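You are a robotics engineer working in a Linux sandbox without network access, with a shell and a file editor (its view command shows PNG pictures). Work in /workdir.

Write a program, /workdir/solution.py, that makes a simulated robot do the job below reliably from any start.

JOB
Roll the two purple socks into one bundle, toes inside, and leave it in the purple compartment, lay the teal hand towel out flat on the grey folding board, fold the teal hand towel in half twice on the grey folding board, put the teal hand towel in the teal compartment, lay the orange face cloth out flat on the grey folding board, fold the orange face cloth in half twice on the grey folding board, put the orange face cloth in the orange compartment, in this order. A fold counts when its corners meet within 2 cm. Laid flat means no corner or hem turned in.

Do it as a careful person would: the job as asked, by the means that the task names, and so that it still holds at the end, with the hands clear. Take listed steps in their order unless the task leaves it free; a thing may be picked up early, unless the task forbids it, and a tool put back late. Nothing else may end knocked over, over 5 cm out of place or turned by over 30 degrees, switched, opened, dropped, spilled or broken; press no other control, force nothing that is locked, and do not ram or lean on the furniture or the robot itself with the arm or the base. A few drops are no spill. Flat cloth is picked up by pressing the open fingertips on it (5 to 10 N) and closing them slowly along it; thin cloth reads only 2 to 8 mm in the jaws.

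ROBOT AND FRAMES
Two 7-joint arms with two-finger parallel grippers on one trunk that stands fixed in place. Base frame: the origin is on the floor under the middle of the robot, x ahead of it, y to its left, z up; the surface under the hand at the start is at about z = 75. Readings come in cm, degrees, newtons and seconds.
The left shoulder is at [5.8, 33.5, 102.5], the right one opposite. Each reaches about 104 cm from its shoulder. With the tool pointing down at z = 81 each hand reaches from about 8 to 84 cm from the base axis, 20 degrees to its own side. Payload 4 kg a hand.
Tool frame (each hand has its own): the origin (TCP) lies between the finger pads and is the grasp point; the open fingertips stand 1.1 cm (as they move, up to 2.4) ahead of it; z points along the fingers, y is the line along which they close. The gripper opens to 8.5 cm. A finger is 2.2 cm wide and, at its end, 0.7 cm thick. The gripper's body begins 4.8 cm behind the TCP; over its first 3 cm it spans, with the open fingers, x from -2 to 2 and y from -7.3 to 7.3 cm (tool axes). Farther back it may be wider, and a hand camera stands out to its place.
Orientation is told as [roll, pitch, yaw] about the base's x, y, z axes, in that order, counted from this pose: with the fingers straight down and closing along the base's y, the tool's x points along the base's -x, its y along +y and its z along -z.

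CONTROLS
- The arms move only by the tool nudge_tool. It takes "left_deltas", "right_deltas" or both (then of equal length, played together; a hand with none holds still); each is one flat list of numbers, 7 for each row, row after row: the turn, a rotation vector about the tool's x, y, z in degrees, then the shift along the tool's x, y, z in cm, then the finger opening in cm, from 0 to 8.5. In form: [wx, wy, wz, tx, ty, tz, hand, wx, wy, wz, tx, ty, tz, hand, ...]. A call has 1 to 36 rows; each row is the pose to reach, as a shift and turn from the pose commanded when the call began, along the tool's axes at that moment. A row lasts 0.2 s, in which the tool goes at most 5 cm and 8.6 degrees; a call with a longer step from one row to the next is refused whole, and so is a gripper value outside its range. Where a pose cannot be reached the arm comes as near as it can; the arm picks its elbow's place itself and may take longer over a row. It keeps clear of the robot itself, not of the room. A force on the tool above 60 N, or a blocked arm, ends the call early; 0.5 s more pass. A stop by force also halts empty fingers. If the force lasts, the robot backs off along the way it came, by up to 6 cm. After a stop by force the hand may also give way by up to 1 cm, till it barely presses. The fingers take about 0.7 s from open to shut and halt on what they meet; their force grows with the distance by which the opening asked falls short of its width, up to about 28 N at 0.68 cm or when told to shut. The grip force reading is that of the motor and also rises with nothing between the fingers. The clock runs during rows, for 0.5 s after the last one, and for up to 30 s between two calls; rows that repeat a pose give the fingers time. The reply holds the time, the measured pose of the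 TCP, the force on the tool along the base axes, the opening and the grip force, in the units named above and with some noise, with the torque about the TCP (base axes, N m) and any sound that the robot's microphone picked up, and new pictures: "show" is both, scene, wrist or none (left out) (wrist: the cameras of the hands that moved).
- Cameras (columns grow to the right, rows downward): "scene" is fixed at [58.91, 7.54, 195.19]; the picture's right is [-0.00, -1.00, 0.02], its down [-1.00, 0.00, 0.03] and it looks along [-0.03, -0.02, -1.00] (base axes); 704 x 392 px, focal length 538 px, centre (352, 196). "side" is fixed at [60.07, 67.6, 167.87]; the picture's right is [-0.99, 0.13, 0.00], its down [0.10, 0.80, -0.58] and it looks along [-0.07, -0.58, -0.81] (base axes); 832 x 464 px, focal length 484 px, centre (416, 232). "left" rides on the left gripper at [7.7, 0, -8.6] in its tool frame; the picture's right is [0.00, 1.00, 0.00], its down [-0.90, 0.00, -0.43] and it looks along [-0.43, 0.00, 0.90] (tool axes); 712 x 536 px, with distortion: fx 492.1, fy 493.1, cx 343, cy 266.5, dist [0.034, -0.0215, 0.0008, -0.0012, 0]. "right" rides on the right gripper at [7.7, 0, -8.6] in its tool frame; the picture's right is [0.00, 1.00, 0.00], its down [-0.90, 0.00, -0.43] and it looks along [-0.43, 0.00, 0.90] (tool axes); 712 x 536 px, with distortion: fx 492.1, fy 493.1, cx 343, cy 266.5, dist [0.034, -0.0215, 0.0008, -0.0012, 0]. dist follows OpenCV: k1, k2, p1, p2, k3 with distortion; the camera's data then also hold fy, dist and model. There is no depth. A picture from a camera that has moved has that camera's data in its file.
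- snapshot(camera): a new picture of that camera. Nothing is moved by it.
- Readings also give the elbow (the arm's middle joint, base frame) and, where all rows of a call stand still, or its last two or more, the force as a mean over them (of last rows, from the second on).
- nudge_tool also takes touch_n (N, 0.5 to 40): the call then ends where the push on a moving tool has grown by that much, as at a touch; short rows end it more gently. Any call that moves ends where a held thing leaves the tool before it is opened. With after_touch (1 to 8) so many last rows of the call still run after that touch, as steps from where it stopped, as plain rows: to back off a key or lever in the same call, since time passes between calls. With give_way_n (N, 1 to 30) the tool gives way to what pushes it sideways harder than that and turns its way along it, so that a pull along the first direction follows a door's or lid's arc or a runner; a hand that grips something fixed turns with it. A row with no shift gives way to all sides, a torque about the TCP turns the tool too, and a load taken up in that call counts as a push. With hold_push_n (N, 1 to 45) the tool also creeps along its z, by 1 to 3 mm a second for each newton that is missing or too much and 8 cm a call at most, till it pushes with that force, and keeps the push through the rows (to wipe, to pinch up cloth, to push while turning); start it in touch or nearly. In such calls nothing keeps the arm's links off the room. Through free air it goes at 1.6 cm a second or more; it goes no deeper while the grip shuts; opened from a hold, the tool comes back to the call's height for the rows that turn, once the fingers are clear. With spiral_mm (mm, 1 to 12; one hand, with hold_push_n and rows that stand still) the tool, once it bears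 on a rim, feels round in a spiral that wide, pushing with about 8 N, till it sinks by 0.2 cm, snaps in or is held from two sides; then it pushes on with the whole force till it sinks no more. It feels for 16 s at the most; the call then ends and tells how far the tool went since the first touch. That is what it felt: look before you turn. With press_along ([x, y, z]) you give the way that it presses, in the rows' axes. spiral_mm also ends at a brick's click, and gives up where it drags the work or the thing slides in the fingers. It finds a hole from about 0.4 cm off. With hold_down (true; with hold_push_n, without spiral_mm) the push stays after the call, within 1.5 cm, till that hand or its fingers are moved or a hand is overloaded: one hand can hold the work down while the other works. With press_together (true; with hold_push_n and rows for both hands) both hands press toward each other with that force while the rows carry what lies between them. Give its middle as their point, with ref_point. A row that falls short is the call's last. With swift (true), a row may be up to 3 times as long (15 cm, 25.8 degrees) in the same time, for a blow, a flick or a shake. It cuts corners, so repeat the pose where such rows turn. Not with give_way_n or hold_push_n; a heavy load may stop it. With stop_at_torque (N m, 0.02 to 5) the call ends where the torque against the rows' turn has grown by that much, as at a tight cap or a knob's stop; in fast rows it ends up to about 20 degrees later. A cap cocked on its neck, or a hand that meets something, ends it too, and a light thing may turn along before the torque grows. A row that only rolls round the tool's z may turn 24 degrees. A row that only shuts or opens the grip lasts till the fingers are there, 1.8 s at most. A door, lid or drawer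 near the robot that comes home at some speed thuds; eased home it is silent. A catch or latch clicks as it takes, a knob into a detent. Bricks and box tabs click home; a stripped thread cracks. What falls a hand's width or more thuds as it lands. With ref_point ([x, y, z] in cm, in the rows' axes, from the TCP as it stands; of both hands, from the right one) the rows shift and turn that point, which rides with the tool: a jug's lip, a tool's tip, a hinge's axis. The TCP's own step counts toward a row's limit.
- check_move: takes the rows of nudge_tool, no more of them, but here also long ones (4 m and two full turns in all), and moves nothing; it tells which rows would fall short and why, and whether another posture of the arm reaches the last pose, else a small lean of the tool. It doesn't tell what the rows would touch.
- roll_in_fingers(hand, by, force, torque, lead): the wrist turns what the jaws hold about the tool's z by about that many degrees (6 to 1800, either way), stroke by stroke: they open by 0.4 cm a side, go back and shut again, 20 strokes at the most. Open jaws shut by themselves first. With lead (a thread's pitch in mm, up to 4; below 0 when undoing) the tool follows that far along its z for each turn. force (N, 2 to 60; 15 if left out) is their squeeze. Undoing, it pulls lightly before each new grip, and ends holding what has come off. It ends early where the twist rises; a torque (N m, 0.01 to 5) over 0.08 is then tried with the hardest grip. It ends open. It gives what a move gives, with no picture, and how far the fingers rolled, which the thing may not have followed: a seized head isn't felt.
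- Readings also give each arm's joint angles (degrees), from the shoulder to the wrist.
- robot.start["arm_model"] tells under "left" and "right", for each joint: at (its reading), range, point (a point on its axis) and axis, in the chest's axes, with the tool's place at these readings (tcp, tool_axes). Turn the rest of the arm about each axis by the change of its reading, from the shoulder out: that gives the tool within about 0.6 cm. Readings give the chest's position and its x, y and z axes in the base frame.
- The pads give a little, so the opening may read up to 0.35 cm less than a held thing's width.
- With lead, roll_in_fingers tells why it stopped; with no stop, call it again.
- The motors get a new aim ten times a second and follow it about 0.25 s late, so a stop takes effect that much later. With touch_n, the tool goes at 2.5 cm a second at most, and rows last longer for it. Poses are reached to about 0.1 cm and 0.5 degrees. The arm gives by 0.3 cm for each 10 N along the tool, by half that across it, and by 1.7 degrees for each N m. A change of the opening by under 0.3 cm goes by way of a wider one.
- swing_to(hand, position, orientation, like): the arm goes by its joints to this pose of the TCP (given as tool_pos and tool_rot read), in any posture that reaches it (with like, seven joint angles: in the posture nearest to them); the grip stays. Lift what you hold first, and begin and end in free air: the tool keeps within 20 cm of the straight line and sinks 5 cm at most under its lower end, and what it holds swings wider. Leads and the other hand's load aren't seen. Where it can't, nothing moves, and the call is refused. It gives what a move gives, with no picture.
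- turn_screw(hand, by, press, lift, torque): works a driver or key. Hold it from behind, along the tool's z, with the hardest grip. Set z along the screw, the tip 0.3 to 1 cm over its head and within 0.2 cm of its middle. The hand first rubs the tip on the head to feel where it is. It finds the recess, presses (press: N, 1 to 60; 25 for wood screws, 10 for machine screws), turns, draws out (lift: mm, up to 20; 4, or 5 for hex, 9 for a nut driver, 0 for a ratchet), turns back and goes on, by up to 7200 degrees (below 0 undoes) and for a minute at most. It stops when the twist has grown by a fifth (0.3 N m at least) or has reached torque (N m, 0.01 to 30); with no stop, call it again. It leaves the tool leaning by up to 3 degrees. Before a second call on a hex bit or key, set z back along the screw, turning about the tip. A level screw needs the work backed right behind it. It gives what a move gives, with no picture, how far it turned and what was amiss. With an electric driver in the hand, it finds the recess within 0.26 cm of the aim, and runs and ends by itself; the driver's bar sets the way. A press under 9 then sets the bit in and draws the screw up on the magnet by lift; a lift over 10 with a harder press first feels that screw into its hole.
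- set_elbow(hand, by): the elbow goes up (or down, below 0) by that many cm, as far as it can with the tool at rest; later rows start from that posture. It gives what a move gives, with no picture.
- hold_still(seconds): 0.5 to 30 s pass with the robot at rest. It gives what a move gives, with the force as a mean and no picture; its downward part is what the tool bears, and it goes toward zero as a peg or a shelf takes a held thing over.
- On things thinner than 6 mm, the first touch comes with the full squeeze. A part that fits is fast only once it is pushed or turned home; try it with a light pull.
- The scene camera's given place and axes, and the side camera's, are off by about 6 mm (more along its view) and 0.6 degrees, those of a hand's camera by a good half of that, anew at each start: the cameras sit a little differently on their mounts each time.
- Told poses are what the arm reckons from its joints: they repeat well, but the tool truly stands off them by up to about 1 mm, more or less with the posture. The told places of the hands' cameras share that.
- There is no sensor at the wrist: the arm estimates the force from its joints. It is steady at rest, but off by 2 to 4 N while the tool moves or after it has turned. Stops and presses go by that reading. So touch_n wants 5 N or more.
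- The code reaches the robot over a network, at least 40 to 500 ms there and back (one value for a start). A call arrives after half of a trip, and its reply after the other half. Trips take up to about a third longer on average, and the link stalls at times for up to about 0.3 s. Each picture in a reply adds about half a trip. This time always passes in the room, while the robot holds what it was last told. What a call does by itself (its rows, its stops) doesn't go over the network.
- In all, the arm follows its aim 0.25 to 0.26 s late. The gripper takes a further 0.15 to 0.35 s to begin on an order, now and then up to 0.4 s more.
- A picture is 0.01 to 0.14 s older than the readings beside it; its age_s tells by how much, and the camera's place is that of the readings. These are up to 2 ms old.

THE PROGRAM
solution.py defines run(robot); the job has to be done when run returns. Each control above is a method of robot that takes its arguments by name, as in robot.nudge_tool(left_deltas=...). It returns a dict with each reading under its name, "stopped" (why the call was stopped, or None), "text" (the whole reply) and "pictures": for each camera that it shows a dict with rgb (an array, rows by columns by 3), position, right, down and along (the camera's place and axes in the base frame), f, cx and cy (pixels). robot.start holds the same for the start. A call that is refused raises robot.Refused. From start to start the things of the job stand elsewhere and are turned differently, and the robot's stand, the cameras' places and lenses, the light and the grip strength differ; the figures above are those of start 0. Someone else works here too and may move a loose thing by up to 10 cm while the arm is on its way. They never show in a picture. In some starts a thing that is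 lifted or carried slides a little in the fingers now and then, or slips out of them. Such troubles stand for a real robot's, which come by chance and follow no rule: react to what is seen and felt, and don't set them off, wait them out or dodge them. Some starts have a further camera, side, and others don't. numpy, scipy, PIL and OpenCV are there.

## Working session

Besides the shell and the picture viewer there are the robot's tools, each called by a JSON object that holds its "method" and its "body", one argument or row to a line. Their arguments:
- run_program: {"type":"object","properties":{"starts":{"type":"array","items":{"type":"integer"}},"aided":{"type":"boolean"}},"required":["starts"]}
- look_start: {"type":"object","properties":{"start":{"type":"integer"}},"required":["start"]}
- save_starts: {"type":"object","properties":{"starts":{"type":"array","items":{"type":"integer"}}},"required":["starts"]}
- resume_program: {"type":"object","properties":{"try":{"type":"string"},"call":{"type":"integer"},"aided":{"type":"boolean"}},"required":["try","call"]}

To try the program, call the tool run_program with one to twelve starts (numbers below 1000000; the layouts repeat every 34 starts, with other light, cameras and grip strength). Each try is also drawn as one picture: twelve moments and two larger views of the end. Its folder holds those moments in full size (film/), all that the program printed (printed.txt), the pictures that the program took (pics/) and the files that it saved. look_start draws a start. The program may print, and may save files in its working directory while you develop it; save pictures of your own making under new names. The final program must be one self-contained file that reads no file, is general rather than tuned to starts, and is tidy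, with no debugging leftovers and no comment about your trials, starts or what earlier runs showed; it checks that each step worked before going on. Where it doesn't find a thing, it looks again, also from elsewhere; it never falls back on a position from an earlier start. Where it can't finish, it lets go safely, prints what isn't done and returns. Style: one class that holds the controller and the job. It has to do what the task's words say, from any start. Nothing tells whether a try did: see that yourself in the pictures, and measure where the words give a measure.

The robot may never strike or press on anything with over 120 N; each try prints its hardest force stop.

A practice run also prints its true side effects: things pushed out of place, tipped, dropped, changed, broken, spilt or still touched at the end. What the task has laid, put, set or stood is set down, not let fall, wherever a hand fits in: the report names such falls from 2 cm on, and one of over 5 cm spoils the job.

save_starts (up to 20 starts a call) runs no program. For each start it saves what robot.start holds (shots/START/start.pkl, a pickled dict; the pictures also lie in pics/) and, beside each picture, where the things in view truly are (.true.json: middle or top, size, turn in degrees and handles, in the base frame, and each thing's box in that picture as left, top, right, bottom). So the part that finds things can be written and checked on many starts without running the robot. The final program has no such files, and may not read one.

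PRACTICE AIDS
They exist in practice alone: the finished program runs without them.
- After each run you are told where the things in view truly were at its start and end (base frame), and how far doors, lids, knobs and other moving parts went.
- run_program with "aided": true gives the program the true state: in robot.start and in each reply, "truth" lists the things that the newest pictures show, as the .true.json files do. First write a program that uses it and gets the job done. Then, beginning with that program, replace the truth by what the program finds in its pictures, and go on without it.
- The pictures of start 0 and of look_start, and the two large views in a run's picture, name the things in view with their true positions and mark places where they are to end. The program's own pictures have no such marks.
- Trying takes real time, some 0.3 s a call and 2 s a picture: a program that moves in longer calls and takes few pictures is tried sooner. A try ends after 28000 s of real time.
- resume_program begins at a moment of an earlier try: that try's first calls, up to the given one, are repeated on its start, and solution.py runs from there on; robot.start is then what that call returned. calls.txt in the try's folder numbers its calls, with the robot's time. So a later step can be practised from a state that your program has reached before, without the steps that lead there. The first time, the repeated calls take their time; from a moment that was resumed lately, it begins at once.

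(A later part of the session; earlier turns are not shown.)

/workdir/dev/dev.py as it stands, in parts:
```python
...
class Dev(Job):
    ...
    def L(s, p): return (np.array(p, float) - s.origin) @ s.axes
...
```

```bash
cd /workdir/runs; for d in 014_start*; do echo "== $d"; grep -E 'DONE|FLAT|FETCH|PACKET tru|STOWED|STOW |MOVED|PINCH FAILED|Error|END|GaveUp' $d/log.txt | sed -e "s/{'stow': //" -e "s/'//g" -e 's/ at \[.*//' | awk '{k=$0; sub(/^\[[^]]*\]/,"",k); if (k!=p) print; p=k}' | cut -c1-100; done | head -330
```

```text
== 014_start79
[188.7 1407 #61] MOVED
[188.7 1407 #61] PINCH FAILED
[219.6 1708 #69] DONE socks
[222.3 1713 #70] FETCH
[308.2 2024 #98] FLAT teal
[372.1 2196 #123] PACKET tru [ 0.5 -0.6  0.5 -1.6  0.3 -1.2] gap 1.67
[519.1 2870 #169] MOVED
[519.1 2870 #169] PINCH FAILED
[595.1 3251 #191] MOVED
[595.1 3251 #191] PINCH FAILED
[707.8 3825 #226] MOVED
[707.8 3825 #226] PINCH FAILED
    def put_cloth_away(s, colour): s.what = colour; s.log(CLOTH, colour); super().put_cloth_away(col
    s.stage = flat; K = super().flatten(colour); s.log(FLAT, colour); s.record(flat, K=K)
    if time.time() - s.t0 > LIMIT + 300: raise SystemError(practice time limit)
SystemError: practice time limit
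== 014_start80
[ 59.5  345 #21] FETCH
[147.9  827 #51] PINCH FAILED
[176.9  916 #63] FLAT orange
[184.9  941 #66] PINCH FAILED
[190.9  961 #68] FLAT orange
[430.1 1845 #162] PINCH FAILED
[436.0 1862 #164] FLAT orange
[526.1 2114 #204] PACKET tru [ 0.7 -2.4  0.5 -2.   0.4 -1.4] gap 2.50
[526.1 2114 #204] STOW {depth: 7.4, cant: 17, height: 2.0, sweep: 0.3}}
[528.1 2118 #205] PACKET tru [ 0.7 -2.4  0.5 -2.   0.4 -1.4] gap 2.50
[546.9 2192 #212] PACKET tru [ 1.1 -2.4  0.7 -2.2  0.5 -1.3] gap 2.64
[546.9 2192 #212] STOW {depth: 7.4, cant: 17, height: 2.8, sweep: 3}}
[551.7 2202 #214] PACKET tru [ 1.1 -2.4  0.7 -2.2  0.5 -1.3] gap 2.64
[572.6 2294 #221] STOWED est [ 0.7 -0.  -1.8 -0.9 -0.2  0.6] gap 2.63
[572.6 2294 #221] STOWED tru [ 1.7 -2.4  1.8 -1.7  2.  -0.4] gap 2.95
[575.1 2299 #222] FETCH
[727.8 2982 #278] FLAT orange
[735.7 3004 #281] PINCH FAILED
[741.7 3024 #283] FLAT orange
[823.8 3245 #318] PACKET tru [ 0.2 -0.1  1.1 -1.6 -0.7  0.6] gap 2.83
[823.8 3245 #318] STOW {depth: 7.4, cant: 17, height: 2.8, sweep: 0.3}}
[828.9 3254 #320] PACKET tru [ 0.2 -0.1  1.1 -1.6 -0.7  0.6] gap 2.83
[850.0 3347 #327] STOWED est [ 0.7  0.1  0.3  0.  -0.8  0.3] gap 1.56
[850.0 3347 #327] STOWED tru [-0.4 -0.2  0.3 -1.  -1.7  0.8] gap 2.68
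[852.6 3351 #328] FETCH
    s.stage = flat; K = super().flatten(colour); s.log(FLAT, colour); s.record(flat, K=K)
    if time.time() - s.t0 > LIMIT + 300: raise SystemError(practice time limit)
SystemError: practice time limit
== 014_start81
[176.8 1292 #62] MOVED
[176.8 1292 #62] PINCH FAILED
[206.9 1586 #70] DONE socks
[209.7 1591 #71] FETCH
[356.6 2171 #117] FLAT teal
[432.6 2374 #147] PACKET tru [-0.1 -0.5  0.4 -1.8  1.5 -1. ] gap 1.84
[680.0 3481 #223] PINCH FAILED
    def put_cloth_away(s, colour): s.what = colour; s.log(CLOTH, colour); super().put_cloth_away(col
    s.stage = flat; K = super().flatten(colour); s.log(FLAT, colour); s.record(flat, K=K)
    if time.time() - s.t0 > LIMIT + 300: raise SystemError(practice time limit)
SystemError: practice time limit
== 014_start82
[ 57.8  283 #22] FETCH
[ 64.7  301 #25] MOVED
[ 64.7  301 #25] PINCH FAILED
[195.0  960 #72] FLAT teal
[257.3 1134 #99] PACKET tru [-0.1 -0.6  0.9 -1.7 -0.7 -0.8] gap 1.92
[257.3 1134 #99] STOW {depth: 5.4, cant: 17, height: 2.0, sweep: 3}}
[259.3 1138 #100] PACKET tru [-0.1 -0.6  0.9 -1.7 -0.7 -0.8] gap 1.92
[280.7 1214 #107] PACKET tru [ 1.4 -7.8  1.8 -9.3 -0.7 -8.4] gap 9.47
[380.6 1680 #144] FLAT teal
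[449.5 1881 #174] PACKET tru [ 0.7 -1.   0.3 -2.2  1.1 -0.7] gap 2.22
[449.5 1881 #174] STOW {depth: 6.4, cant: 12, height: 2.8, sweep: 0.3}}
[451.5 1885 #175] PACKET tru [ 0.7 -1.   0.3 -2.2  1.1 -0.7] gap 2.22
[472.6 1975 #182] PACKET tru [ 0.3 -0.9  0.5 -2.5  0.2 -1.3] gap 2.55
[472.6 1975 #182] STOW {depth: 6.4, cant: 12, height: 2.0, sweep: 0.3}}
[474.5 1980 #183] PACKET tru [ 0.3 -0.9  0.5 -2.5  0.2 -1.3] gap 2.55
[494.3 2067 #190] PACKET tru [ 0.4 -1.7  0.2 -3.7 -0.2 -2.9] gap 3.71
[494.3 2067 #190] STOW {depth: 7.4, cant: 17, height: 2.0, sweep: 0.3}}
[499.9 2077 #192] PACKET tru [ 0.4 -1.7  0.2 -3.7 -0.2 -2.9] gap 3.71
[523.0 2159 #199] STOWED est [ 0.1 -0.5  0.1 -0.5 -0.2 -0.2] gap 0.54
[523.0 2159 #199] STOWED tru [ 0.1 -1.6 -0.7 -3.8 -1.  -3. ] gap 3.86
[525.5 2163 #200] FETCH
[681.5 2809 #256] FLAT teal
[746.5 2989 #285] PACKET tru [ 0.9 -0.9  1.5 -1.6  0.5 -1. ] gap 2.20
[746.5 2989 #285] STOW {depth: 7.4, cant: 12, height: 2.0, sweep: 0.3}}
[748.5 2993 #286] PACKET tru [ 0.9 -0.9  1.5 -1.6  0.5 -1. ] gap 2.20
[770.8 3091 #293] PACKET tru [-1.1 -2.6 -1.2 -3.1 -2.5 -2.8] gap 3.75
[770.8 3091 #293] STOW {depth: 7.4, cant: 17, height: 2.8, sweep: 3}}
[776.8 3102 #295] PACKET tru [-1.1 -2.6 -1.2 -3.1 -2.5 -2.8] gap 3.75
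[801.0 3190 #302] STOWED est [ 1.3 -0.9  1.4 -1.5  0.6 -1.3] gap 2.05
[801.0 3190 #302] STOWED tru [-12.2  -9.4 -13.   -9.5 -13.8  -9.4] gap 16.70
[803.7 3195 #303] FETCH
    s.stage = flat; K = super().flatten(colour); s.log(FLAT, colour); s.record(flat, K=K)
    if time.time() - s.t0 > LIMIT + 300: raise SystemError(practice time limit)
SystemError: practice time limit
== 014_start83
[ 51.2  321 #18] FETCH
[132.7  777 #46] FLAT teal
[183.0  964 #66] PACKET tru [ 0.4 -1.3  1.5 -2.7  0.4 -0.8] gap 3.09
[183.0  964 #66] STOW {depth: 5.4, cant: 12, height: 2.8, sweep: 0.3}}
[189.2  975 #68] PACKET tru [ 0.4 -1.3  1.5 -2.7  0.4 -0.8] gap 3.09
[212.5 1065 #75] STOWED est [-0.  -0.9 -0.1 -0.9 -0.5 -0.7] gap 0.88
[212.5 1065 #75] STOWED tru [ 0.2 -1.6  1.3 -2.6  0.1 -1. ] gap 2.91
[215.0 1070 #76] FETCH
[366.6 1659 #132] FLAT teal
[415.8 1816 #152] PACKET tru [-1.4 -0.2 -0.8 -0.9 -1.6  1.7] gap 2.72
[415.8 1816 #152] STOW {depth: 6.4, cant: 12, height: 2.8, sweep: 3}}
[421.8 1826 #154] PACKET tru [-1.4 -0.2 -0.8 -0.9 -1.6  1.7] gap 2.72
[445.5 1924 #161] STOWED est [ 0.3 -0.1 -0.7  0.1 -1.   0.9] gap 1.63
[445.5 1924 #161] STOWED tru [-1.  -0.7 -0.9 -0.9 -1.6  1.8] gap 2.79
[448.2 1928 #162] FETCH
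[689.0 2944 #246] FLAT teal
[749.7 3136 #271] PACKET tru [ 0.1 -0.5 -0.2 -1.7  0.   0.3] gap 2.01
[749.7 3136 #271] STOW {depth: 7.4, cant: 12, height: 2.0, sweep: 3}}
[751.9 3140 #272] PACKET tru [ 0.1 -0.5 -0.2 -1.7  0.   0.3] gap 2.01
[772.3 3218 #279] PACKET tru [-0.3 -0.7 -1.  -2.2 -1.6 -0.4] gap 2.42
[772.3 3218 #279] STOW {depth: 5.4, cant: 12, height: 2.0, sweep: 0.3}}
[774.5 3222 #280] PACKET tru [-0.3 -0.7 -1.  -2.2 -1.6 -0.4] gap 2.42
[795.3 3301 #287] PACKET tru [-15.4  -5.9 -16.6  -7.7 -17.5  -5.4] gap 18.32
[936.5 3938 #336] PINCH FAILED
    s.stage = flat; K = super().flatten(colour); s.log(FLAT, colour); s.record(flat, K=K)
    if time.time() - s.t0 > LIMIT + 300: raise SystemError(practice time limit)
SystemError: practice time limit
== 014_start84
[ 67.6  325 #19] FETCH
[233.3 1140 #76] FLAT orange
[314.9 1385 #113] PACKET tru [-0.2 -1.  -0.5 -2.2 -1.4 -0.4] gap 2.25
[314.9 1385 #113] STOW {depth: 7.4, cant: 12, height: 2.0, sweep: 0.3}}
[316.8 1389 #114] PACKET tru [-0.2 -1.  -0.5 -2.2 -1.4 -0.4] gap 2.25
[334.5 1473 #121] PACKET tru [-0.3 -1.1 -1.1 -2.1 -2.1 -0.3] gap 2.37
[334.5 1473 #121] STOW {depth: 6.4, cant: 12, height: 2.0, sweep: 0.3}}
[336.4 1477 #122] PACKET tru [-0.3 -1.1 -1.1 -2.1 -2.1 -0.3] gap 2.37
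[354.3 1560 #129] PACKET tru [-1.  -2.3 -1.6 -3.  -3.5 -1.4] gap 3.77
[354.3 1560 #129] STOW {depth: 5.4, cant: 12, height: 2.8, sweep: 3}}
[359.0 1570 #131] PACKET tru [-1.  -2.3 -1.6 -3.  -3.5 -1.4] gap 3.77
[379.2 1653 #138] STOWED est [-0.  -0.  -0.8 -1.  -1.3  0.4] gap 1.42
[379.2 1653 #138] STOWED tru [ -2.5  -0.7  -6.4 -24.2  -6.8 -22.2] gap 25.06
[517.1 2298 #182] FLAT orange
[563.2 2433 #202] PACKET tru [-0.4 -0.2  0.9 -0.8 -0.5  1.3] gap 2.52
[563.2 2433 #202] STOW {depth: 7.4, cant: 12, height: 2.0, sweep: 3}}
[565.0 2437 #203] PACKET tru [-0.4 -0.2  0.9 -0.8 -0.5  1.3] gap 2.52
[582.8 2510 #210] PACKET tru [-1.3 -4.5 -4.4 -3.9 -5.8 -1.6] gap 6.01
[797.8 3540 #286] FLAT orange
[853.9 3724 #311] PACKET tru [-0.8 -0.5 -0.8 -0.5 -1.3  1.6] gap 2.16
[853.9 3724 #311] END
== 014_start85
[193.4 1456 #62] MOVED
[193.4 1456 #62] PINCH FAILED
[223.6 1742 #70] DONE socks
[226.2 1747 #71] FETCH
[338.0 2138 #108] FLAT teal
[407.1 2328 #135] PACKET tru [ 0.7 -1.3  0.8 -2.8  0.1 -1.4] gap 2.91
[499.4 2730 #163] FLAT teal
[574.9 2932 #193] PACKET tru [ 0.8 -0.2  1.1 -1.2 -0.1 -0.6] gap 1.63
[748.2 3690 #248] FLAT teal
[839.2 3917 #285] PACKET tru [ 1.2 -0.3  1.7 -2.4  0.4 -0.3] gap 2.95
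    def put_cloth_away(s, colour): s.what = colour; s.log(CLOTH, colour); super().put_cloth_away(col
    s.stage = flat; K = super().flatten(colour); s.log(FLAT, colour); s.record(flat, K=K)
    if time.time() - s.t0 > LIMIT + 300: raise SystemError(practice time limit)
SystemError: practice time limit
== 014_start86
[ 73.4  326 #21] FETCH
[179.9  930 #57] FLAT orange
[221.4 1065 #74] PACKET tru [ 0.  -0.7  0.1 -1.  -0.1 -0.3] gap 1.00
[221.4 1065 #74] STOW {depth: 7.4, cant: 17, height: 2.0, sweep: 3}}
[223.3 1069 #75] PACKET tru [ 0.  -0.7  0.1 -1.  -0.1 -0.3] gap 1.00
[241.1 1146 #82] PACKET tru [-0.1 -1.  -0.8 -1.  -1.3  0.3] gap 1.77
[241.1 1146 #82] STOW {depth: 6.4, cant: 12, height: 2.0, sweep: 3}}
[243.1 1151 #83] PACKET tru [-0.1 -1.  -0.8 -1.  -1.3  0.3] gap 1.77
[261.7 1232 #90] PACKET tru [-0.3 -1.4 -1.5 -1.1 -2.3  0.4] gap 2.68
[261.7 1232 #90] STOW {depth: 7.4, cant: 12, height: 2.0, sweep: 0.3}}
[266.5 1242 #92] PACKET tru [-0.3 -1.4 -1.5 -1.1 -2.3  0.4] gap 2.68
[285.5 1333 #99] STOWED est [ 0.5 -0.7  0.2 -2.7 -0.2 -0.8] gap 2.73
[285.5 1333 #99] STOWED tru [-0.5 -1.9 -1.7 -1.7 -2.8  0.2] gap 3.11
[287.9 1338 #100] FETCH
[417.4 1938 #148] FLAT orange
[467.7 2099 #170] PACKET tru [-0.2 -0.6 -0.3 -0.8 -0.2  0.7] gap 1.50
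[467.7 2099 #170] STOW {depth: 5.4, cant: 12, height: 2.8, sweep: 0.3}}
[469.6 2103 #171] PACKET tru [-0.2 -0.6 -0.3 -0.8 -0.2  0.7] gap 1.50
[488.1 2187 #178] PACKET tru [-0.6 -1.4 -0.9 -1.3 -1.5 -0.1] gap 1.59
[488.1 2187 #178] STOW {depth: 6.4, cant: 17, height: 2.8, sweep: 3}}
[490.0 2191 #179] PACKET tru [-0.6 -1.4 -0.9 -1.3 -1.5 -0.1] gap 1.59
[508.7 2265 #186] PACKET tru [-0.6 -1.9 -1.  -1.6 -1.4  0. ] gap 2.06
[508.7 2265 #186] STOW {depth: 5.4, cant: 12, height: 2.8, sweep: 3}}
[513.3 2273 #188] PACKET tru [-0.6 -1.9 -1.  -1.6 -1.4  0. ] gap 2.06
[533.4 2362 #195] STOWED est [ 0.  -2.2  0.2 -1.  -0.2 -0. ] gap 2.23
[533.4 2362 #195] STOWED tru [  0.9 -16.6   0.1 -16.1  -0.7 -13.6] gap 16.62
[535.7 2366 #196] FETCH
[606.1 2636 #224] FLAT orange
[656.6 2788 #246] PACKET tru [ 0.2 -0.6  0.7 -0.9 -0.9  2.4] gap 3.66
[656.6 2788 #246] STOW {depth: 5.4, cant: 12, height: 2.8, sweep: 3}}
[665.4 2806 #250] PACKET tru [ 0.2 -0.6  0.7 -0.9 -0.9  2.4] gap 3.66
[685.5 2895 #257] STOWED est [ 0.  -0.7 -0.7  0.7 -1.4  1.7] gap 2.83
[685.5 2895 #257] STOWED tru [-0.2 -1.5  0.1 -1.6 -2.2  1.2] gap 3.62
[688.0 2900 #258] FETCH
[769.2 3238 #288] FLAT orange
[776.8 3262 #291] PINCH FAILED
[782.4 3278 #293] FLAT orange
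[853.7 3492 #325] PACKET tru [-0.2 -0.3  0.3 -0.8  0.5  0.3] gap 1.12
[853.7 3492 #325] STOW {depth: 7.4, cant: 12, height: 2.8, sweep: 3}}
[855.5 3496 #326] PACKET tru [-0.2 -0.3  0.3 -0.8  0.5  0.3] gap 1.12
[874.7 3588 #333] PACKET tru [-0.7 -2.  -0.7 -2.  -0.9 -0.8] gap 2.12
[874.7 3588 #333] STOW {depth: 5.4, cant: 12, height: 2.0, sweep: 0.3}}
[879.3 3598 #335] PACKET tru [-0.7 -2.  -0.7 -2.  -0.9 -0.8] gap 2.12
[899.0 3686 #342] STOWED est [ 0.  -0.3  0.2 -1.  -0.1  0.3] gap 1.37
[899.0 3686 #342] STOWED tru [-0.8 -3.1 -0.8 -3.  -1.4 -1.5] gap 3.20
[901.3 3690 #343] FETCH
    s.stage = flat; K = super().flatten(colour); s.log(FLAT, colour); s.record(flat, K=K)
    if time.time() - s.t0 > LIMIT + 300: raise SystemError(practice time limit)
SystemError: practice time limit
== 014_start87
[ 76.5  341 #19] FETCH
[465.8 1934 #145] FLAT orange
[475.2 1961 #148] PINCH FAILED
[509.1 2079 #159] FLAT orange
[577.8 2282 #184] PACKET tru [ 0.1 -0.8  0.3 -1.3 -0.1  0. ] gap 1.36
[577.8 2282 #184] STOW {depth: 7.4, cant: 12, height: 2.8, sweep: 3}}
[580.4 2286 #185] PACKET tru [ 0.1 -0.8  0.3 -1.3 -0.1  0. ] gap 1.36
[602.7 2383 #192] PACKET tru [-0.1 -0.7 -0.3 -1.3 -0.9  0.1] gap 1.52
[602.7 2383 #192] STOW {depth: 7.4, cant: 12, height: 2.0, sweep: 3}}
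[605.3 2388 #193] PACKET tru [-0.1 -0.7 -0.3 -1.3 -0.9  0.1] gap 1.52
[627.0 2472 #200] PACKET tru [-0.1 -1.  -0.7 -1.2 -1.4 -0.2] gap 1.53
[627.0 2472 #200] STOW {depth: 6.4, cant: 17, height: 2.8, sweep: 3}}
[633.0 2481 #202] PACKET tru [-0.1 -1.  -0.7 -1.2 -1.4 -0.2] gap 1.53
[656.6 2577 #209] STOWED est [-0.2 -0.6 -0.2 -1.  -0.2  0.3] gap 1.34
[656.6 2577 #209] STOWED tru [-0.3 -1.2 -0.9 -1.2 -1.5  0. ] gap 1.69
[659.8 2584 #210] FETCH
[780.0 3092 #247] FLAT orange
[789.3 3118 #250] PINCH FAILED
[796.0 3139 #252] FLAT orange
[840.8 3282 #267] PACKET tru [ 0.  -0.9  0.7 -2.1 -0.5  0.1] gap 2.51
[840.8 3282 #267] STOW {depth: 7.4, cant: 12, height: 2.8, sweep: 3}}
[843.6 3287 #268] PACKET tru [ 0.  -0.9  0.7 -2.1 -0.5  0.1] gap 2.51
[866.4 3374 #275] PACKET tru [ 0.  -1.5  0.5 -2.  -1.   0.1] gap 2.58
[866.4 3374 #275] STOW {depth: 5.4, cant: 12, height: 2.8, sweep: 3}}
[869.2 3379 #276] PACKET tru [ 0.  -1.5  0.5 -2.  -1.   0.1] gap 2.58
[891.9 3466 #283] PACKET tru [ -5.4 -10.7  -5.9 -10.9  -7.6  -7.7] gap 12.40
    s.stage = flat; K = super().flatten(colour); s.log(FLAT, colour); s.record(flat, K=K)
    if time.time() - s.t0 > LIMIT + 300: raise SystemError(practice time limit)
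SystemError: practice time limit
== 014_start88
[185.2 1681 #68] DONE socks
[187.7 1686 #69] FETCH
[331.6 2288 #115] FLAT teal
[392.6 2465 #140] PACKET tru [ 0.2  0.2 -0.1 -2.  -1.3  0.3] gap 2.59
[540.3 3182 #186] FLAT teal
[548.7 3202 #189] PINCH FAILED
[554.5 3219 #191] FLAT teal
[685.5 3679 #243] PINCH FAILED
[691.0 3695 #245] FLAT teal
[775.9 3917 #282] PACKET tru [-0.2 -0.9  0.7 -1.5  0.3  0.1] gap 1.65
    def put_cloth_away(s, colour): s.what = colour; s.log(CLOTH, colour); super().put_cloth_away(col
    s.stage = flat; K = super().flatten(colour); s.log(FLAT, colour); s.record(flat, K=K)
    if time.time() - s.t0 > LIMIT + 300: raise SystemError(practice time limit)
SystemError: practice time limit
== 014_start89
[ 79.2  439 #19] FETCH
[178.1  914 #55] FLAT orange
[242.7 1089 #82] PACKET tru [ 0.  -0.8 -0.2  0.  -0.4  0.4] gap 1.26
[242.7 1089 #82] STOW {depth: 5.4, cant: 12, height: 2.0, sweep: 0.3}}
[245.0 1093 #83] PACKET tru [ 0.  -0.8 -0.2  0.  -0.4  0.4] gap 1.26
[264.7 1168 #90] PACKET tru [-0.3 -1.4 -1.7 -1.  -1.6 -0.1] gap 1.97
[264.7 1168 #90] STOW {depth: 6.4, cant: 17, height: 2.8, sweep: 3}}
[267.0 1172 #91] PACKET tru [-0.3 -1.4 -1.7 -1.  -1.6 -0.1] gap 1.97
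[286.7 1248 #98] PACKET tru [ 0.1 -1.8 -1.3 -0.7 -1.4  0.5] gap 2.75
[286.7 1248 #98] STOW {depth: 6.4, cant: 17, height: 2.0, sweep: 3}}
[291.8 1257 #100] PACKET tru [ 0.1 -1.8 -1.3 -0.7 -1.4  0.5] gap 2.75
[313.2 1346 #107] STOWED est [ 0.  -0.8 -0.4 -1.8 -0.5  0. ] gap 1.90
[313.2 1346 #107] STOWED tru [ 0.1 -1.8 -1.3 -0.9 -1.7  0.3] gap 2.77
[316.0 1351 #108] FETCH
[425.7 1807 #145] FLAT orange
[472.7 1938 #163] PACKET tru [ 0.5 -0.7  0.8 -0.5  0.3  0.9] gap 1.61
[472.7 1938 #163] STOW {depth: 5.4, cant: 12, height: 2.0, sweep: 3}}
[474.9 1941 #164] PACKET tru [ 0.5 -0.7  0.8 -0.5  0.3  0.9] gap 1.61
[495.2 2034 #171] PACKET tru [-0.4 -1.7 -0.3 -1.4 -1.1  0.2] gap 2.02
[495.2 2034 #171] STOW {depth: 7.4, cant: 12, height: 2.8, sweep: 0.3}}
[497.5 2038 #172] PACKET tru [-0.4 -1.7 -0.3 -1.4 -1.1  0.2] gap 2.02
[517.2 2117 #179] PACKET tru [ 0.4 -2.7  0.2 -1.9 -0.9  0.1] gap 3.08
[517.2 2117 #179] STOW {depth: 7.4, cant: 17, height: 2.0, sweep: 0.3}}
[522.3 2125 #181] PACKET tru [ 0.4 -2.7  0.2 -1.9 -0.9  0.1] gap 3.08
[542.5 2203 #188] STOWED est [ 0.2 -1.9  0.5 -0.3 -0.1  0.6] gap 2.47
[542.5 2203 #188] STOWED tru [ 0.1 -3.1 -0.4 -2.5 -1.5 -0.1] gap 3.40
[545.0 2208 #189] FETCH
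[768.1 3114 #263] FLAT orange
[850.3 3340 #296] PACKET tru [ 1.1 -1.2  0.9 -1.8  0.4 -0.6] gap 2.01
[850.3 3340 #296] STOW {depth: 6.4, cant: 17, height: 2.8, sweep: 0.3}}
[852.6 3344 #297] PACKET tru [ 1.1 -1.2  0.9 -1.8  0.4 -0.6] gap 2.01
[871.9 3419 #304] PACKET tru [ 0.5 -2.4 -0.1 -2.6 -1.4 -1.5] gap 2.60
[871.9 3419 #304] STOW {depth: 5.4, cant: 17, height: 2.8, sweep: 0.3}}
[877.2 3429 #306] PACKET tru [ 0.5 -2.4 -0.1 -2.6 -1.4 -1.5] gap 2.60
[898.8 3517 #313] STOWED est [-0.3 -0.8 -0.3 -1.3 -0.9 -0.1] gap 1.35
[898.8 3517 #313] STOWED tru [ 0.5 -3.2 -0.6 -3.  -1.9 -1.7] gap 3.24
[901.3 3521 #314] FETCH
[1035.6 4000 #362] FLAT orange
    if time.time() - s.t0 > LIMIT + 300: raise SystemError(practice time limit)
SystemError: practice time limit
== 014_start90
[ 61.0  287 #19] FETCH
[ 68.7  305 #22] MOVED
[ 68.7  306 #22] PINCH FAILED
[275.3 1303 #87] FLAT teal
[331.3 1470 #109] PACKET tru [-0.3 -0.5 -0.1 -2.2  2.1 -0.8] gap 2.61
[331.3 1470 #109] STOW {depth: 6.4, cant: 12, height: 2.0, sweep: 3}}
[337.8 1482 #111] PACKET tru [-0.3 -0.5 -0.1 -2.2  2.1 -0.8] gap 2.61
[362.1 1582 #118] STOWED est [-0.4 -0.6  2.1 -1.7  1.9 -0.9] gap 2.72
[362.1 1582 #118] STOWED tru [-2.4 -1.1 -2.1 -2.9 -0.6 -2.5] gap 3.58
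[365.0 1588 #119] FETCH
[626.8 2773 #200] FLAT teal
[681.4 2928 #222] PACKET tru [-0.2 -0.8 -0.8  0.2  0.5  1.6] gap 2.50
[681.4 2928 #222] STOW {depth: 5.4, cant: 12, height: 2.0, sweep: 0.3}}
[683.7 2932 #223] PACKET tru [-0.2 -0.8 -0.8  0.2  0.5  1.6] gap 2.50
[705.8 3024 #230] PACKET tru [-0.9 -1.2 -1.5 -0.4 -0.6  0.9] gap 2.12
[705.8 3024 #230] STOW {depth: 5.4, cant: 12, height: 2.8, sweep: 3}}
[708.0 3028 #231] PACKET tru [-0.9 -1.2 -1.5 -0.4 -0.6  0.9] gap 2.12
[729.5 3111 #238] PACKET tru [-16.8 -11.4 -18.2 -10.3 -17.3  -9.1] gap 20.92
[770.6 3287 #251] PINCH FAILED
[863.8 3678 #281] FLAT teal
[921.6 3832 #304] PACKET tru [-0.2 -0.5 -0.8 -2.  -0.2 -0.2] gap 2.15
[921.6 3832 #304] END
```

```bash
cd /workdir/dev; cat > ana13.py <<'E'
import sys,json,glob,numpy as np
def f(a): return '('+','.join('%4.1f'%x for x in a)+')'
def folds(run):
    for d in sorted(glob.glob('/workdir/runs/%s_start*'%run)):
        R=[r for r in map(json.loads,open(d+'/data.jsonl')) if r['true']]
        idx=[i for i,r in enumerate(R) if r['tag']=='flat']+[len(R)]
        for a,b in zip(idx,idx[1:]):
            K=np.array(R[a]['K']); c0=np.array(R[a]['true'][0]['c']); order=[int(np.argmin(np.linalg.norm(c0-k,axis=1))) for k in K]
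            if len(set(order))<4: print('bad order'); continue
            E=[r for r in R[a:b] if r['stage'] in('f1','f2','stow','mock') or r is R[a]]
            for r in E: r['c']=np.array(r['true'][0]['c'])[order]
            yield d,d[-2:]+R[a]['what'][0]+'%03d'%R[a]['k'],E
if __name__=='__main__':
  A=[];B=[]
  for d,name,E in folds(sys.argv[1]):
    F=[r for r in E if r['tag']=='first']; late=[r for r in E if r['tag']=='late' and r['stage']=='f1']; put=[r for r in E if r['tag']=='put' and r['stage']=='f1']
    if not F: print(name,'no first',[ (round(x['opening']['left'],2),round(x['opening']['right'],2)) for x in late+put]); continue
    K=np.array(E[0]['K']); n=K[0]-K[1]; n/=np.linalg.norm(n); a=np.cross(n,[0,0,1]); L=lambda q:np.array([q@a,q@n])
    for k,h,lo,up in((0,'left',0,3),(1,'right',1,2)):
        s=name+' '+h[0]+' o%.2f %.2f'%(late[0]['opening'][h],put[0]['opening'][h])
        for r in F:
            e=np.c_[np.array(r['est']).reshape(4,2),np.zeros(4)][2*k:2*k+2]
            s+=' | '+f(L(r['c'][up]-r['c'][lo]))+' e'+f(L(e[1]-e[0]))
        A.append(np.r_[name[2]=='t',k,L(F[0]['c'][up]-F[0]['c'][lo])]); B.append(np.r_[name[2]=='t',k,L(F[-1]['c'][up]-F[-1]['c'][lo])])
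        print(s)
  for X in (np.array(A),np.array(B)):
    for t in (0,1):
      for k in (0,1):
        m=X[(X[:,0]==t)&(X[:,1]==k)][:,2:]; print(t,k,len(m),np.round(np.median(m,0),2),np.round(np.subtract(*np.percentile(m,[84,16],axis=0))/2,2))
E
python3 ana13.py 014
```

```text
79t016 l o0.24 0.24 | ( 1.2,-1.3) e( 1.1,-1.3) | ( 0.0,-1.2) e( 0.1,-1.2) | ( 0.0,-1.2) e( 0.1,-1.2)
79t016 r o0.36 0.36 | ( 0.7,-0.2) e( 0.9,-0.3) | ( 0.7,-0.2) e( 0.8,-0.4) | ( 0.4,-0.7) e( 0.6,-0.5)
80o012 no first []
80o015 no first [(0.23, 0.0), (0.23, 0.0)]
80o022 l o0.23 0.23 | ( 0.6,-1.2) e( 0.8,-1.0) | ( 0.0,-1.4) e( 0.1,-1.3) | (-0.9,-3.0) e(-0.9,-2.9) | ( 0.2,-0.5) e(-0.2,-0.6) | (-0.5,-2.3) e(-1.1,-2.2)
80o022 r o0.55 0.55 | ( 0.6,-0.5) e( 0.8, 1.3) | ( 0.3,-1.4) e( 0.3, 0.2) | ( 0.8,-3.1) e( 0.3,-0.7) | ( 0.1,-0.9) e(-0.5, 0.2) | ( 1.1,-2.7) e( 0.9,-0.6)
80o032 no first []
80o035 l o0.23 0.23 | ( 0.5,-1.1) e( 0.9,-1.1) | (-0.4,-1.0) e(-0.1,-0.8) | (-1.4,-2.6) e(-1.3,-2.5) | ( 0.0,-0.5) e(-0.5,-0.6) | (-0.1,-1.0) e(-0.6,-0.9)
80o035 r o0.37 0.37 | ( 0.1,-0.9) e( 1.5,-0.8) | ( 0.1,-1.2) e( 0.3, 1.3) | ( 0.8,-3.7) e( 0.4,-0.4) | ( 0.5,-2.0) e( 0.1, 0.0) | ( 0.6,-2.4) e( 0.7,-0.1)
80o063 no first []
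80o066 l o0.55 0.55 | (-0.4,-0.6) e(-0.4,-0.5) | (-1.1,-1.6) e(-1.3,-1.6) | ( 0.3,-0.5) e(-0.4,-0.5) | (-0.6,-1.6) e(-1.3,-1.7) | ( 1.0,-0.2) e( 0.9,-0.3)
80o066 r o0.32 0.32 | ( 0.0,-0.7) e( 0.3, 0.9) | ( 0.6,-1.9) e( 0.3,-0.7) | ( 0.4,-0.7) e( 0.7, 0.2) | ( 0.6,-1.8) e( 0.6,-0.3) | ( 0.4,-0.3) e( 0.7, 0.3)
81t018 l o0.35 0.35 | ( 0.1,-0.0) e(-0.7,-1.0) | ( 0.6, 0.1) e( 0.9,-0.2) | (-1.0,-1.0) e(-0.2,-1.9)
81t018 r o0.25 0.25 | (-0.2,-0.3) e(-0.0,-0.7) | (-0.1,-0.3) e( 0.1,-0.6) | (-0.1,-0.3) e( 0.1,-0.7)
82t014 l o0.40 0.40 | ( 1.3,-0.9) e( 1.6,-0.8) | ( 1.1,-1.1) e( 1.2,-0.9) | ( 0.6,-1.0) e( 0.6,-1.0)
82t014 r o0.40 0.40 | ( 0.4,-0.9) e( 0.4,-0.4) | ( 0.4,-0.9) e( 0.8,-0.8) | ( 0.3,-0.7) e( 0.7,-0.8)
82t030 l o0.36 0.36 | ( 0.5,-0.8) e( 0.7,-1.4) | ( 0.2,-0.5) e( 1.2,-0.8) | (-0.9,-1.1) e( 0.1,-1.5) | (-0.9,-1.1) e( 0.1,-1.7)
82t030 r o0.23 0.23 | ( 1.3,-0.5) e( 1.3,-0.5) | ( 1.5,-1.0) e( 1.3,-0.5) | ( 1.5,-1.0) e( 1.3,-0.5) | ( 0.7,-0.9) e( 0.5,-0.5)
82t061 l o0.36 0.36 | ( 1.3,-0.9) e( 1.2,-0.9) | ( 1.1,-0.8) e( 0.8,-0.7) | ( 0.6,-1.2) e( 0.3,-1.1)
82t061 r o0.40 0.40 | ( 1.9,-1.6) e( 1.3,-1.3) | ( 1.0,-0.9) e( 0.9,-1.1) | ( 1.0,-0.9) e( 0.7,-0.8)
83t008 l o0.27 0.27 | ( 0.8,-0.7) e( 0.7,-0.9) | (-0.0,-1.1) e(-0.0,-1.2)
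83t008 r o0.39 0.39 | ( 0.3,-1.3) e( 0.0,-1.1) | ( 0.3,-1.4) e(-0.1,-1.1)
83t029 l o0.39 0.39 | (-0.7,-0.8) e(-0.8,-1.2) | ( 0.3,-0.1) e(-0.1,-0.8)
83t029 r o0.27 0.27 | (-0.0,-0.6) e( 0.7,-1.2) | (-0.9, 0.0) e( 0.2,-0.9)
83t053 l o0.39 0.39 | (-0.4,-0.5) e(-0.6,-0.8) | (-0.4,-0.5) e(-0.8,-0.7) | (-0.2,-0.5) e(-0.3,-0.6)
83t053 r o0.27 0.27 | (-0.3,-0.1) e(-0.6,-0.4) | ( 0.1,-0.4) e(-0.4,-0.6) | ( 0.1,-0.4) e(-0.4,-0.6)
84o011 l o0.44 0.44 | ( 0.1,-0.9) e( 0.2,-0.9) | (-1.2,-2.8) e(-1.2,-2.8) | ( 0.2,-0.4) e(-0.5,-0.6) | (-0.7,-2.3) e(-1.2,-2.3) | ( 0.5,-0.8) e(-0.6,-0.8)
84o011 r o0.44 0.44 | ( 0.3,-1.1) e( 0.1, 0.8) | ( 0.9,-3.0) e( 0.2,-0.6) | ( 0.2,-0.6) e(-0.6, 0.0) | ( 1.5,-2.3) e( 1.1,-0.8) | (-0.1,-1.1) e(-0.0,-0.0)
84o039 l o0.23 0.23 | (-1.1,-1.4) e(-1.1,-1.6) | ( 0.6, 0.2) e(-0.2,-0.3)
84o039 r o0.37 0.39 | (-0.2,-1.0) e( 0.1,-1.2) | (-0.3,-0.2) e(-0.1,-0.4)
84o059 l o0.53 0.53 | (-0.2,-0.9) e(-0.8,-0.9) | ( 0.2,-0.6) e(-0.5,-0.7) | ( 0.2,-0.6) e(-0.5,-0.6)
84o059 r o0.32 0.32 | (-2.0,-0.5) e(-1.6,-1.8) | (-1.0,-0.4) e(-1.2,-1.7) | (-0.2,-0.3) e(-0.1,-1.7)
85t017 l o0.24 0.24 | ( 0.9,-1.4) e( 0.7,-1.4) | ( 0.3,-0.9) e( 0.3,-0.9) | ( 0.4,-0.8) e( 0.3,-0.9)
85t017 r o0.44 0.29 | ( 2.1,-1.1) e( 2.4,-0.9) | ( 1.6,-1.1) e( 1.6,-0.6) | ( 0.5,-1.1) e( 0.4,-0.7)
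85t028 l o0.29 0.29 | ( 0.7,-0.8) e( 0.4,-1.3) | ( 0.7,-0.8) e( 0.4,-1.3) | ( 0.8,-0.8) e( 0.4,-1.4)
85t028 r o0.24 0.24 | ( 1.8,-0.8) e( 1.7,-0.9) | ( 0.9,-0.4) e( 0.9,-0.7) | ( 0.8,-0.3) e( 0.7,-0.6)
85t042 l o0.24 0.24 | (-0.3,-1.4) e(-0.5,-1.3) | (-0.3,-1.4) e(-0.5,-1.3) | (-0.3,-1.4) e(-0.5,-1.3) | (-0.3,-1.4) e(-0.5,-1.3) | (-0.2,-1.4) e(-0.5,-1.3)
85t042 r o0.48 0.48 | ( 1.8,-0.6) e( 1.9,-0.8) | ( 1.3,-0.3) e( 1.3,-0.7) | ( 1.2,-0.3) e( 1.1,-0.6) | ( 1.2,-0.3) e( 1.3,-0.7) | ( 1.3,-0.3) e( 1.3,-0.6)
86o009 l o0.24 0.24 | ( 0.1,-0.8) e(-0.1,-1.2)
86o009 r o0.35 0.35 | ( 0.2,-0.6) e( 0.3,-0.8)
86o036 l o0.24 0.24 | (-0.2,-1.5) e(-0.2,-1.7) | (-0.0,-0.6) e(-0.1,-0.8)
86o036 r o0.24 0.24 | ( 0.4,-1.6) e( 0.1,-1.7) | (-0.1,-0.6) e(-0.1,-1.1)
86o062 l o0.35 0.35 | ( 0.6,-1.1) e( 0.2,-0.9) | ( 0.6,-1.0) e( 0.2,-0.9)
86o062 r o0.35 0.33 | ( 0.9,-0.9) e( 0.7,-1.1) | ( 0.2,-0.6) e(-0.1,-1.0)
86o080 no first []
86o083 l o0.33 0.33 | (-1.2,-2.0) e(-1.6,-1.9) | (-0.1,-0.7) e(-0.7,-0.9) | ( 1.1,-1.1) e( 1.0,-1.3) | (-0.2,-0.6) e( 0.0,-0.9)
86o083 r o0.33 0.33 | (-0.4,-1.5) e(-0.4,-1.5) | (-0.5,-0.3) e(-0.5,-0.3) | (-0.2,-0.6) e(-0.3,-0.6) | (-0.0,-0.4) e(-0.4,-0.3)
87o019 no first []
87o023 l o0.31 0.31 | (-0.6,-1.1) e(-0.4,-1.1) | (-0.7,-1.8) e(-0.6,-1.7) | (-0.1,-1.0) e(-0.3,-0.9)
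87o023 r o0.23 0.23 | (-1.0,-0.3) e(-1.8,-0.3) | ( 0.9,-1.5) e( 0.7,-1.0) | ( 0.2,-1.0) e(-0.1,-0.6)
87o051 no first []
87o054 l o0.29 0.29 | (-0.1,-1.1) e(-0.4,-1.4)
87o054 r o0.44 0.44 | ( 0.1,-0.9) e( 0.0,-1.0)
88t015 l o0.48 0.48 | (-0.8,-1.2) e(-1.3,-1.8) | ( 0.6,-0.3) e(-0.4,-0.7) | ( 0.5,-0.2) e(-0.4,-0.7)
88t015 r o0.24 0.24 | ( 1.2,-0.5) e( 1.5,-0.5) | ( 0.1,-0.2) e( 0.6,-0.3) | ( 0.2,-0.2) e( 0.5,-0.3)
88t028 no first []
88t031 l o0.24 0.21 | (-2.2,-1.8) e(-2.2,-1.5)
88t031 r o0.36 0.36 | (-0.2,-1.0) e( 0.1, 1.3)
88t040 no first []
88t043 l o0.33 0.33 | (-0.1,-1.3) e(-0.0,-1.5) | (-0.1,-1.3) e(-0.1,-1.5) | (-0.1,-1.3) e(-0.1,-1.4) | (-0.1,-1.3) e(-0.0,-1.4) | (-0.1,-1.3) e(-0.1,-1.5)
88t043 r o0.36 0.36 | ( 0.2,-1.0) e( 1.3,-0.8) | ( 0.2,-1.0) e( 1.8,-0.8) | ( 0.2,-1.0) e( 1.6,-0.8) | ( 0.3,-1.0) e( 1.3,-0.8) | ( 0.1,-0.9) e( 1.0,-0.8)
89o009 l o0.44 0.48 | (-0.8,-1.0) e(-0.8,-1.3) | (-0.0,-0.3) e(-0.5,-0.4) | ( 0.5,-0.8) e(-0.3,-0.9)
89o009 r o0.52 0.52 | ( 0.5,-1.1) e( 0.1,-1.3) | ( 0.4,-0.8) e(-0.1,-0.9) | ( 0.4,-0.7) e(-0.1,-1.0)
89o037 l o0.28 0.28 | ( 0.3,-1.2) e( 0.4,-1.1)
89o037 r o0.56 0.56 | ( 0.4,-0.6) e( 0.5,-0.9)
89o067 l o0.28 0.28 | (-5.1,-2.1) e(-5.2,-0.9) | (-1.5,-0.9) e(-3.3,-0.2) | ( 2.3,-0.8) e( 2.2,-0.6) | (-0.1,-1.4) e( 0.2,-1.2)
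89o067 r o0.40 0.40 | (-0.9,-1.0) e(-1.2,-1.4) | ( 0.1,-0.9) e(-0.7,-1.2) | (-0.4, 0.3) e(-1.1, 0.0) | ( 0.9,-1.1) e(-0.4,-0.8)
89o093 no first []
90t016 l o0.31 0.27 | (-1.1,-1.8) e( 1.7,-1.9) | (-2.5,-0.5) e(-0.2,-0.5)
90t016 r o0.37 0.41 | (-0.2,-0.5) e(-0.3,-0.5) | (-0.1,-0.4) e(-0.1,-0.6)
90t040 l o0.27 0.31 | (-2.6,-2.0) e(-1.0,-1.2) | (-1.1,-1.3) e(-0.4,-1.2)
90t040 r o0.41 0.41 | ( 0.1,-0.8) e(-0.0,-0.7) | ( 0.1,-0.8) e( 0.1,-0.7)
90t062 l o0.24 0.24 | (-0.4,-0.8) e(-0.6,-0.7) | (-0.4,-0.8) e(-0.4,-0.7)
90t062 r o0.24 0.24 | (-0.3,-0.3) e(-0.4,-0.3) | (-0.1,-0.6) e(-0.5,-0.5)
0 0 15 [-0.16 -1.1 ] [0.74 0.28]
0 1 15 [ 0.13 -0.9 ] [0.64 0.28]
1 0 17 [-0.13 -0.94] [1.  0.4]
1 1 17 [ 0.29 -0.62] [1.   0.37]
0 0 15 [ 0.05 -0.82] [0.35 0.29]
0 1 15 [ 0.2  -0.62] [0.31 0.39]
1 0 17 [-0.13 -0.99] [0.79 0.41]
1 1 17 [ 0.18 -0.7 ] [0.43 0.33]
```

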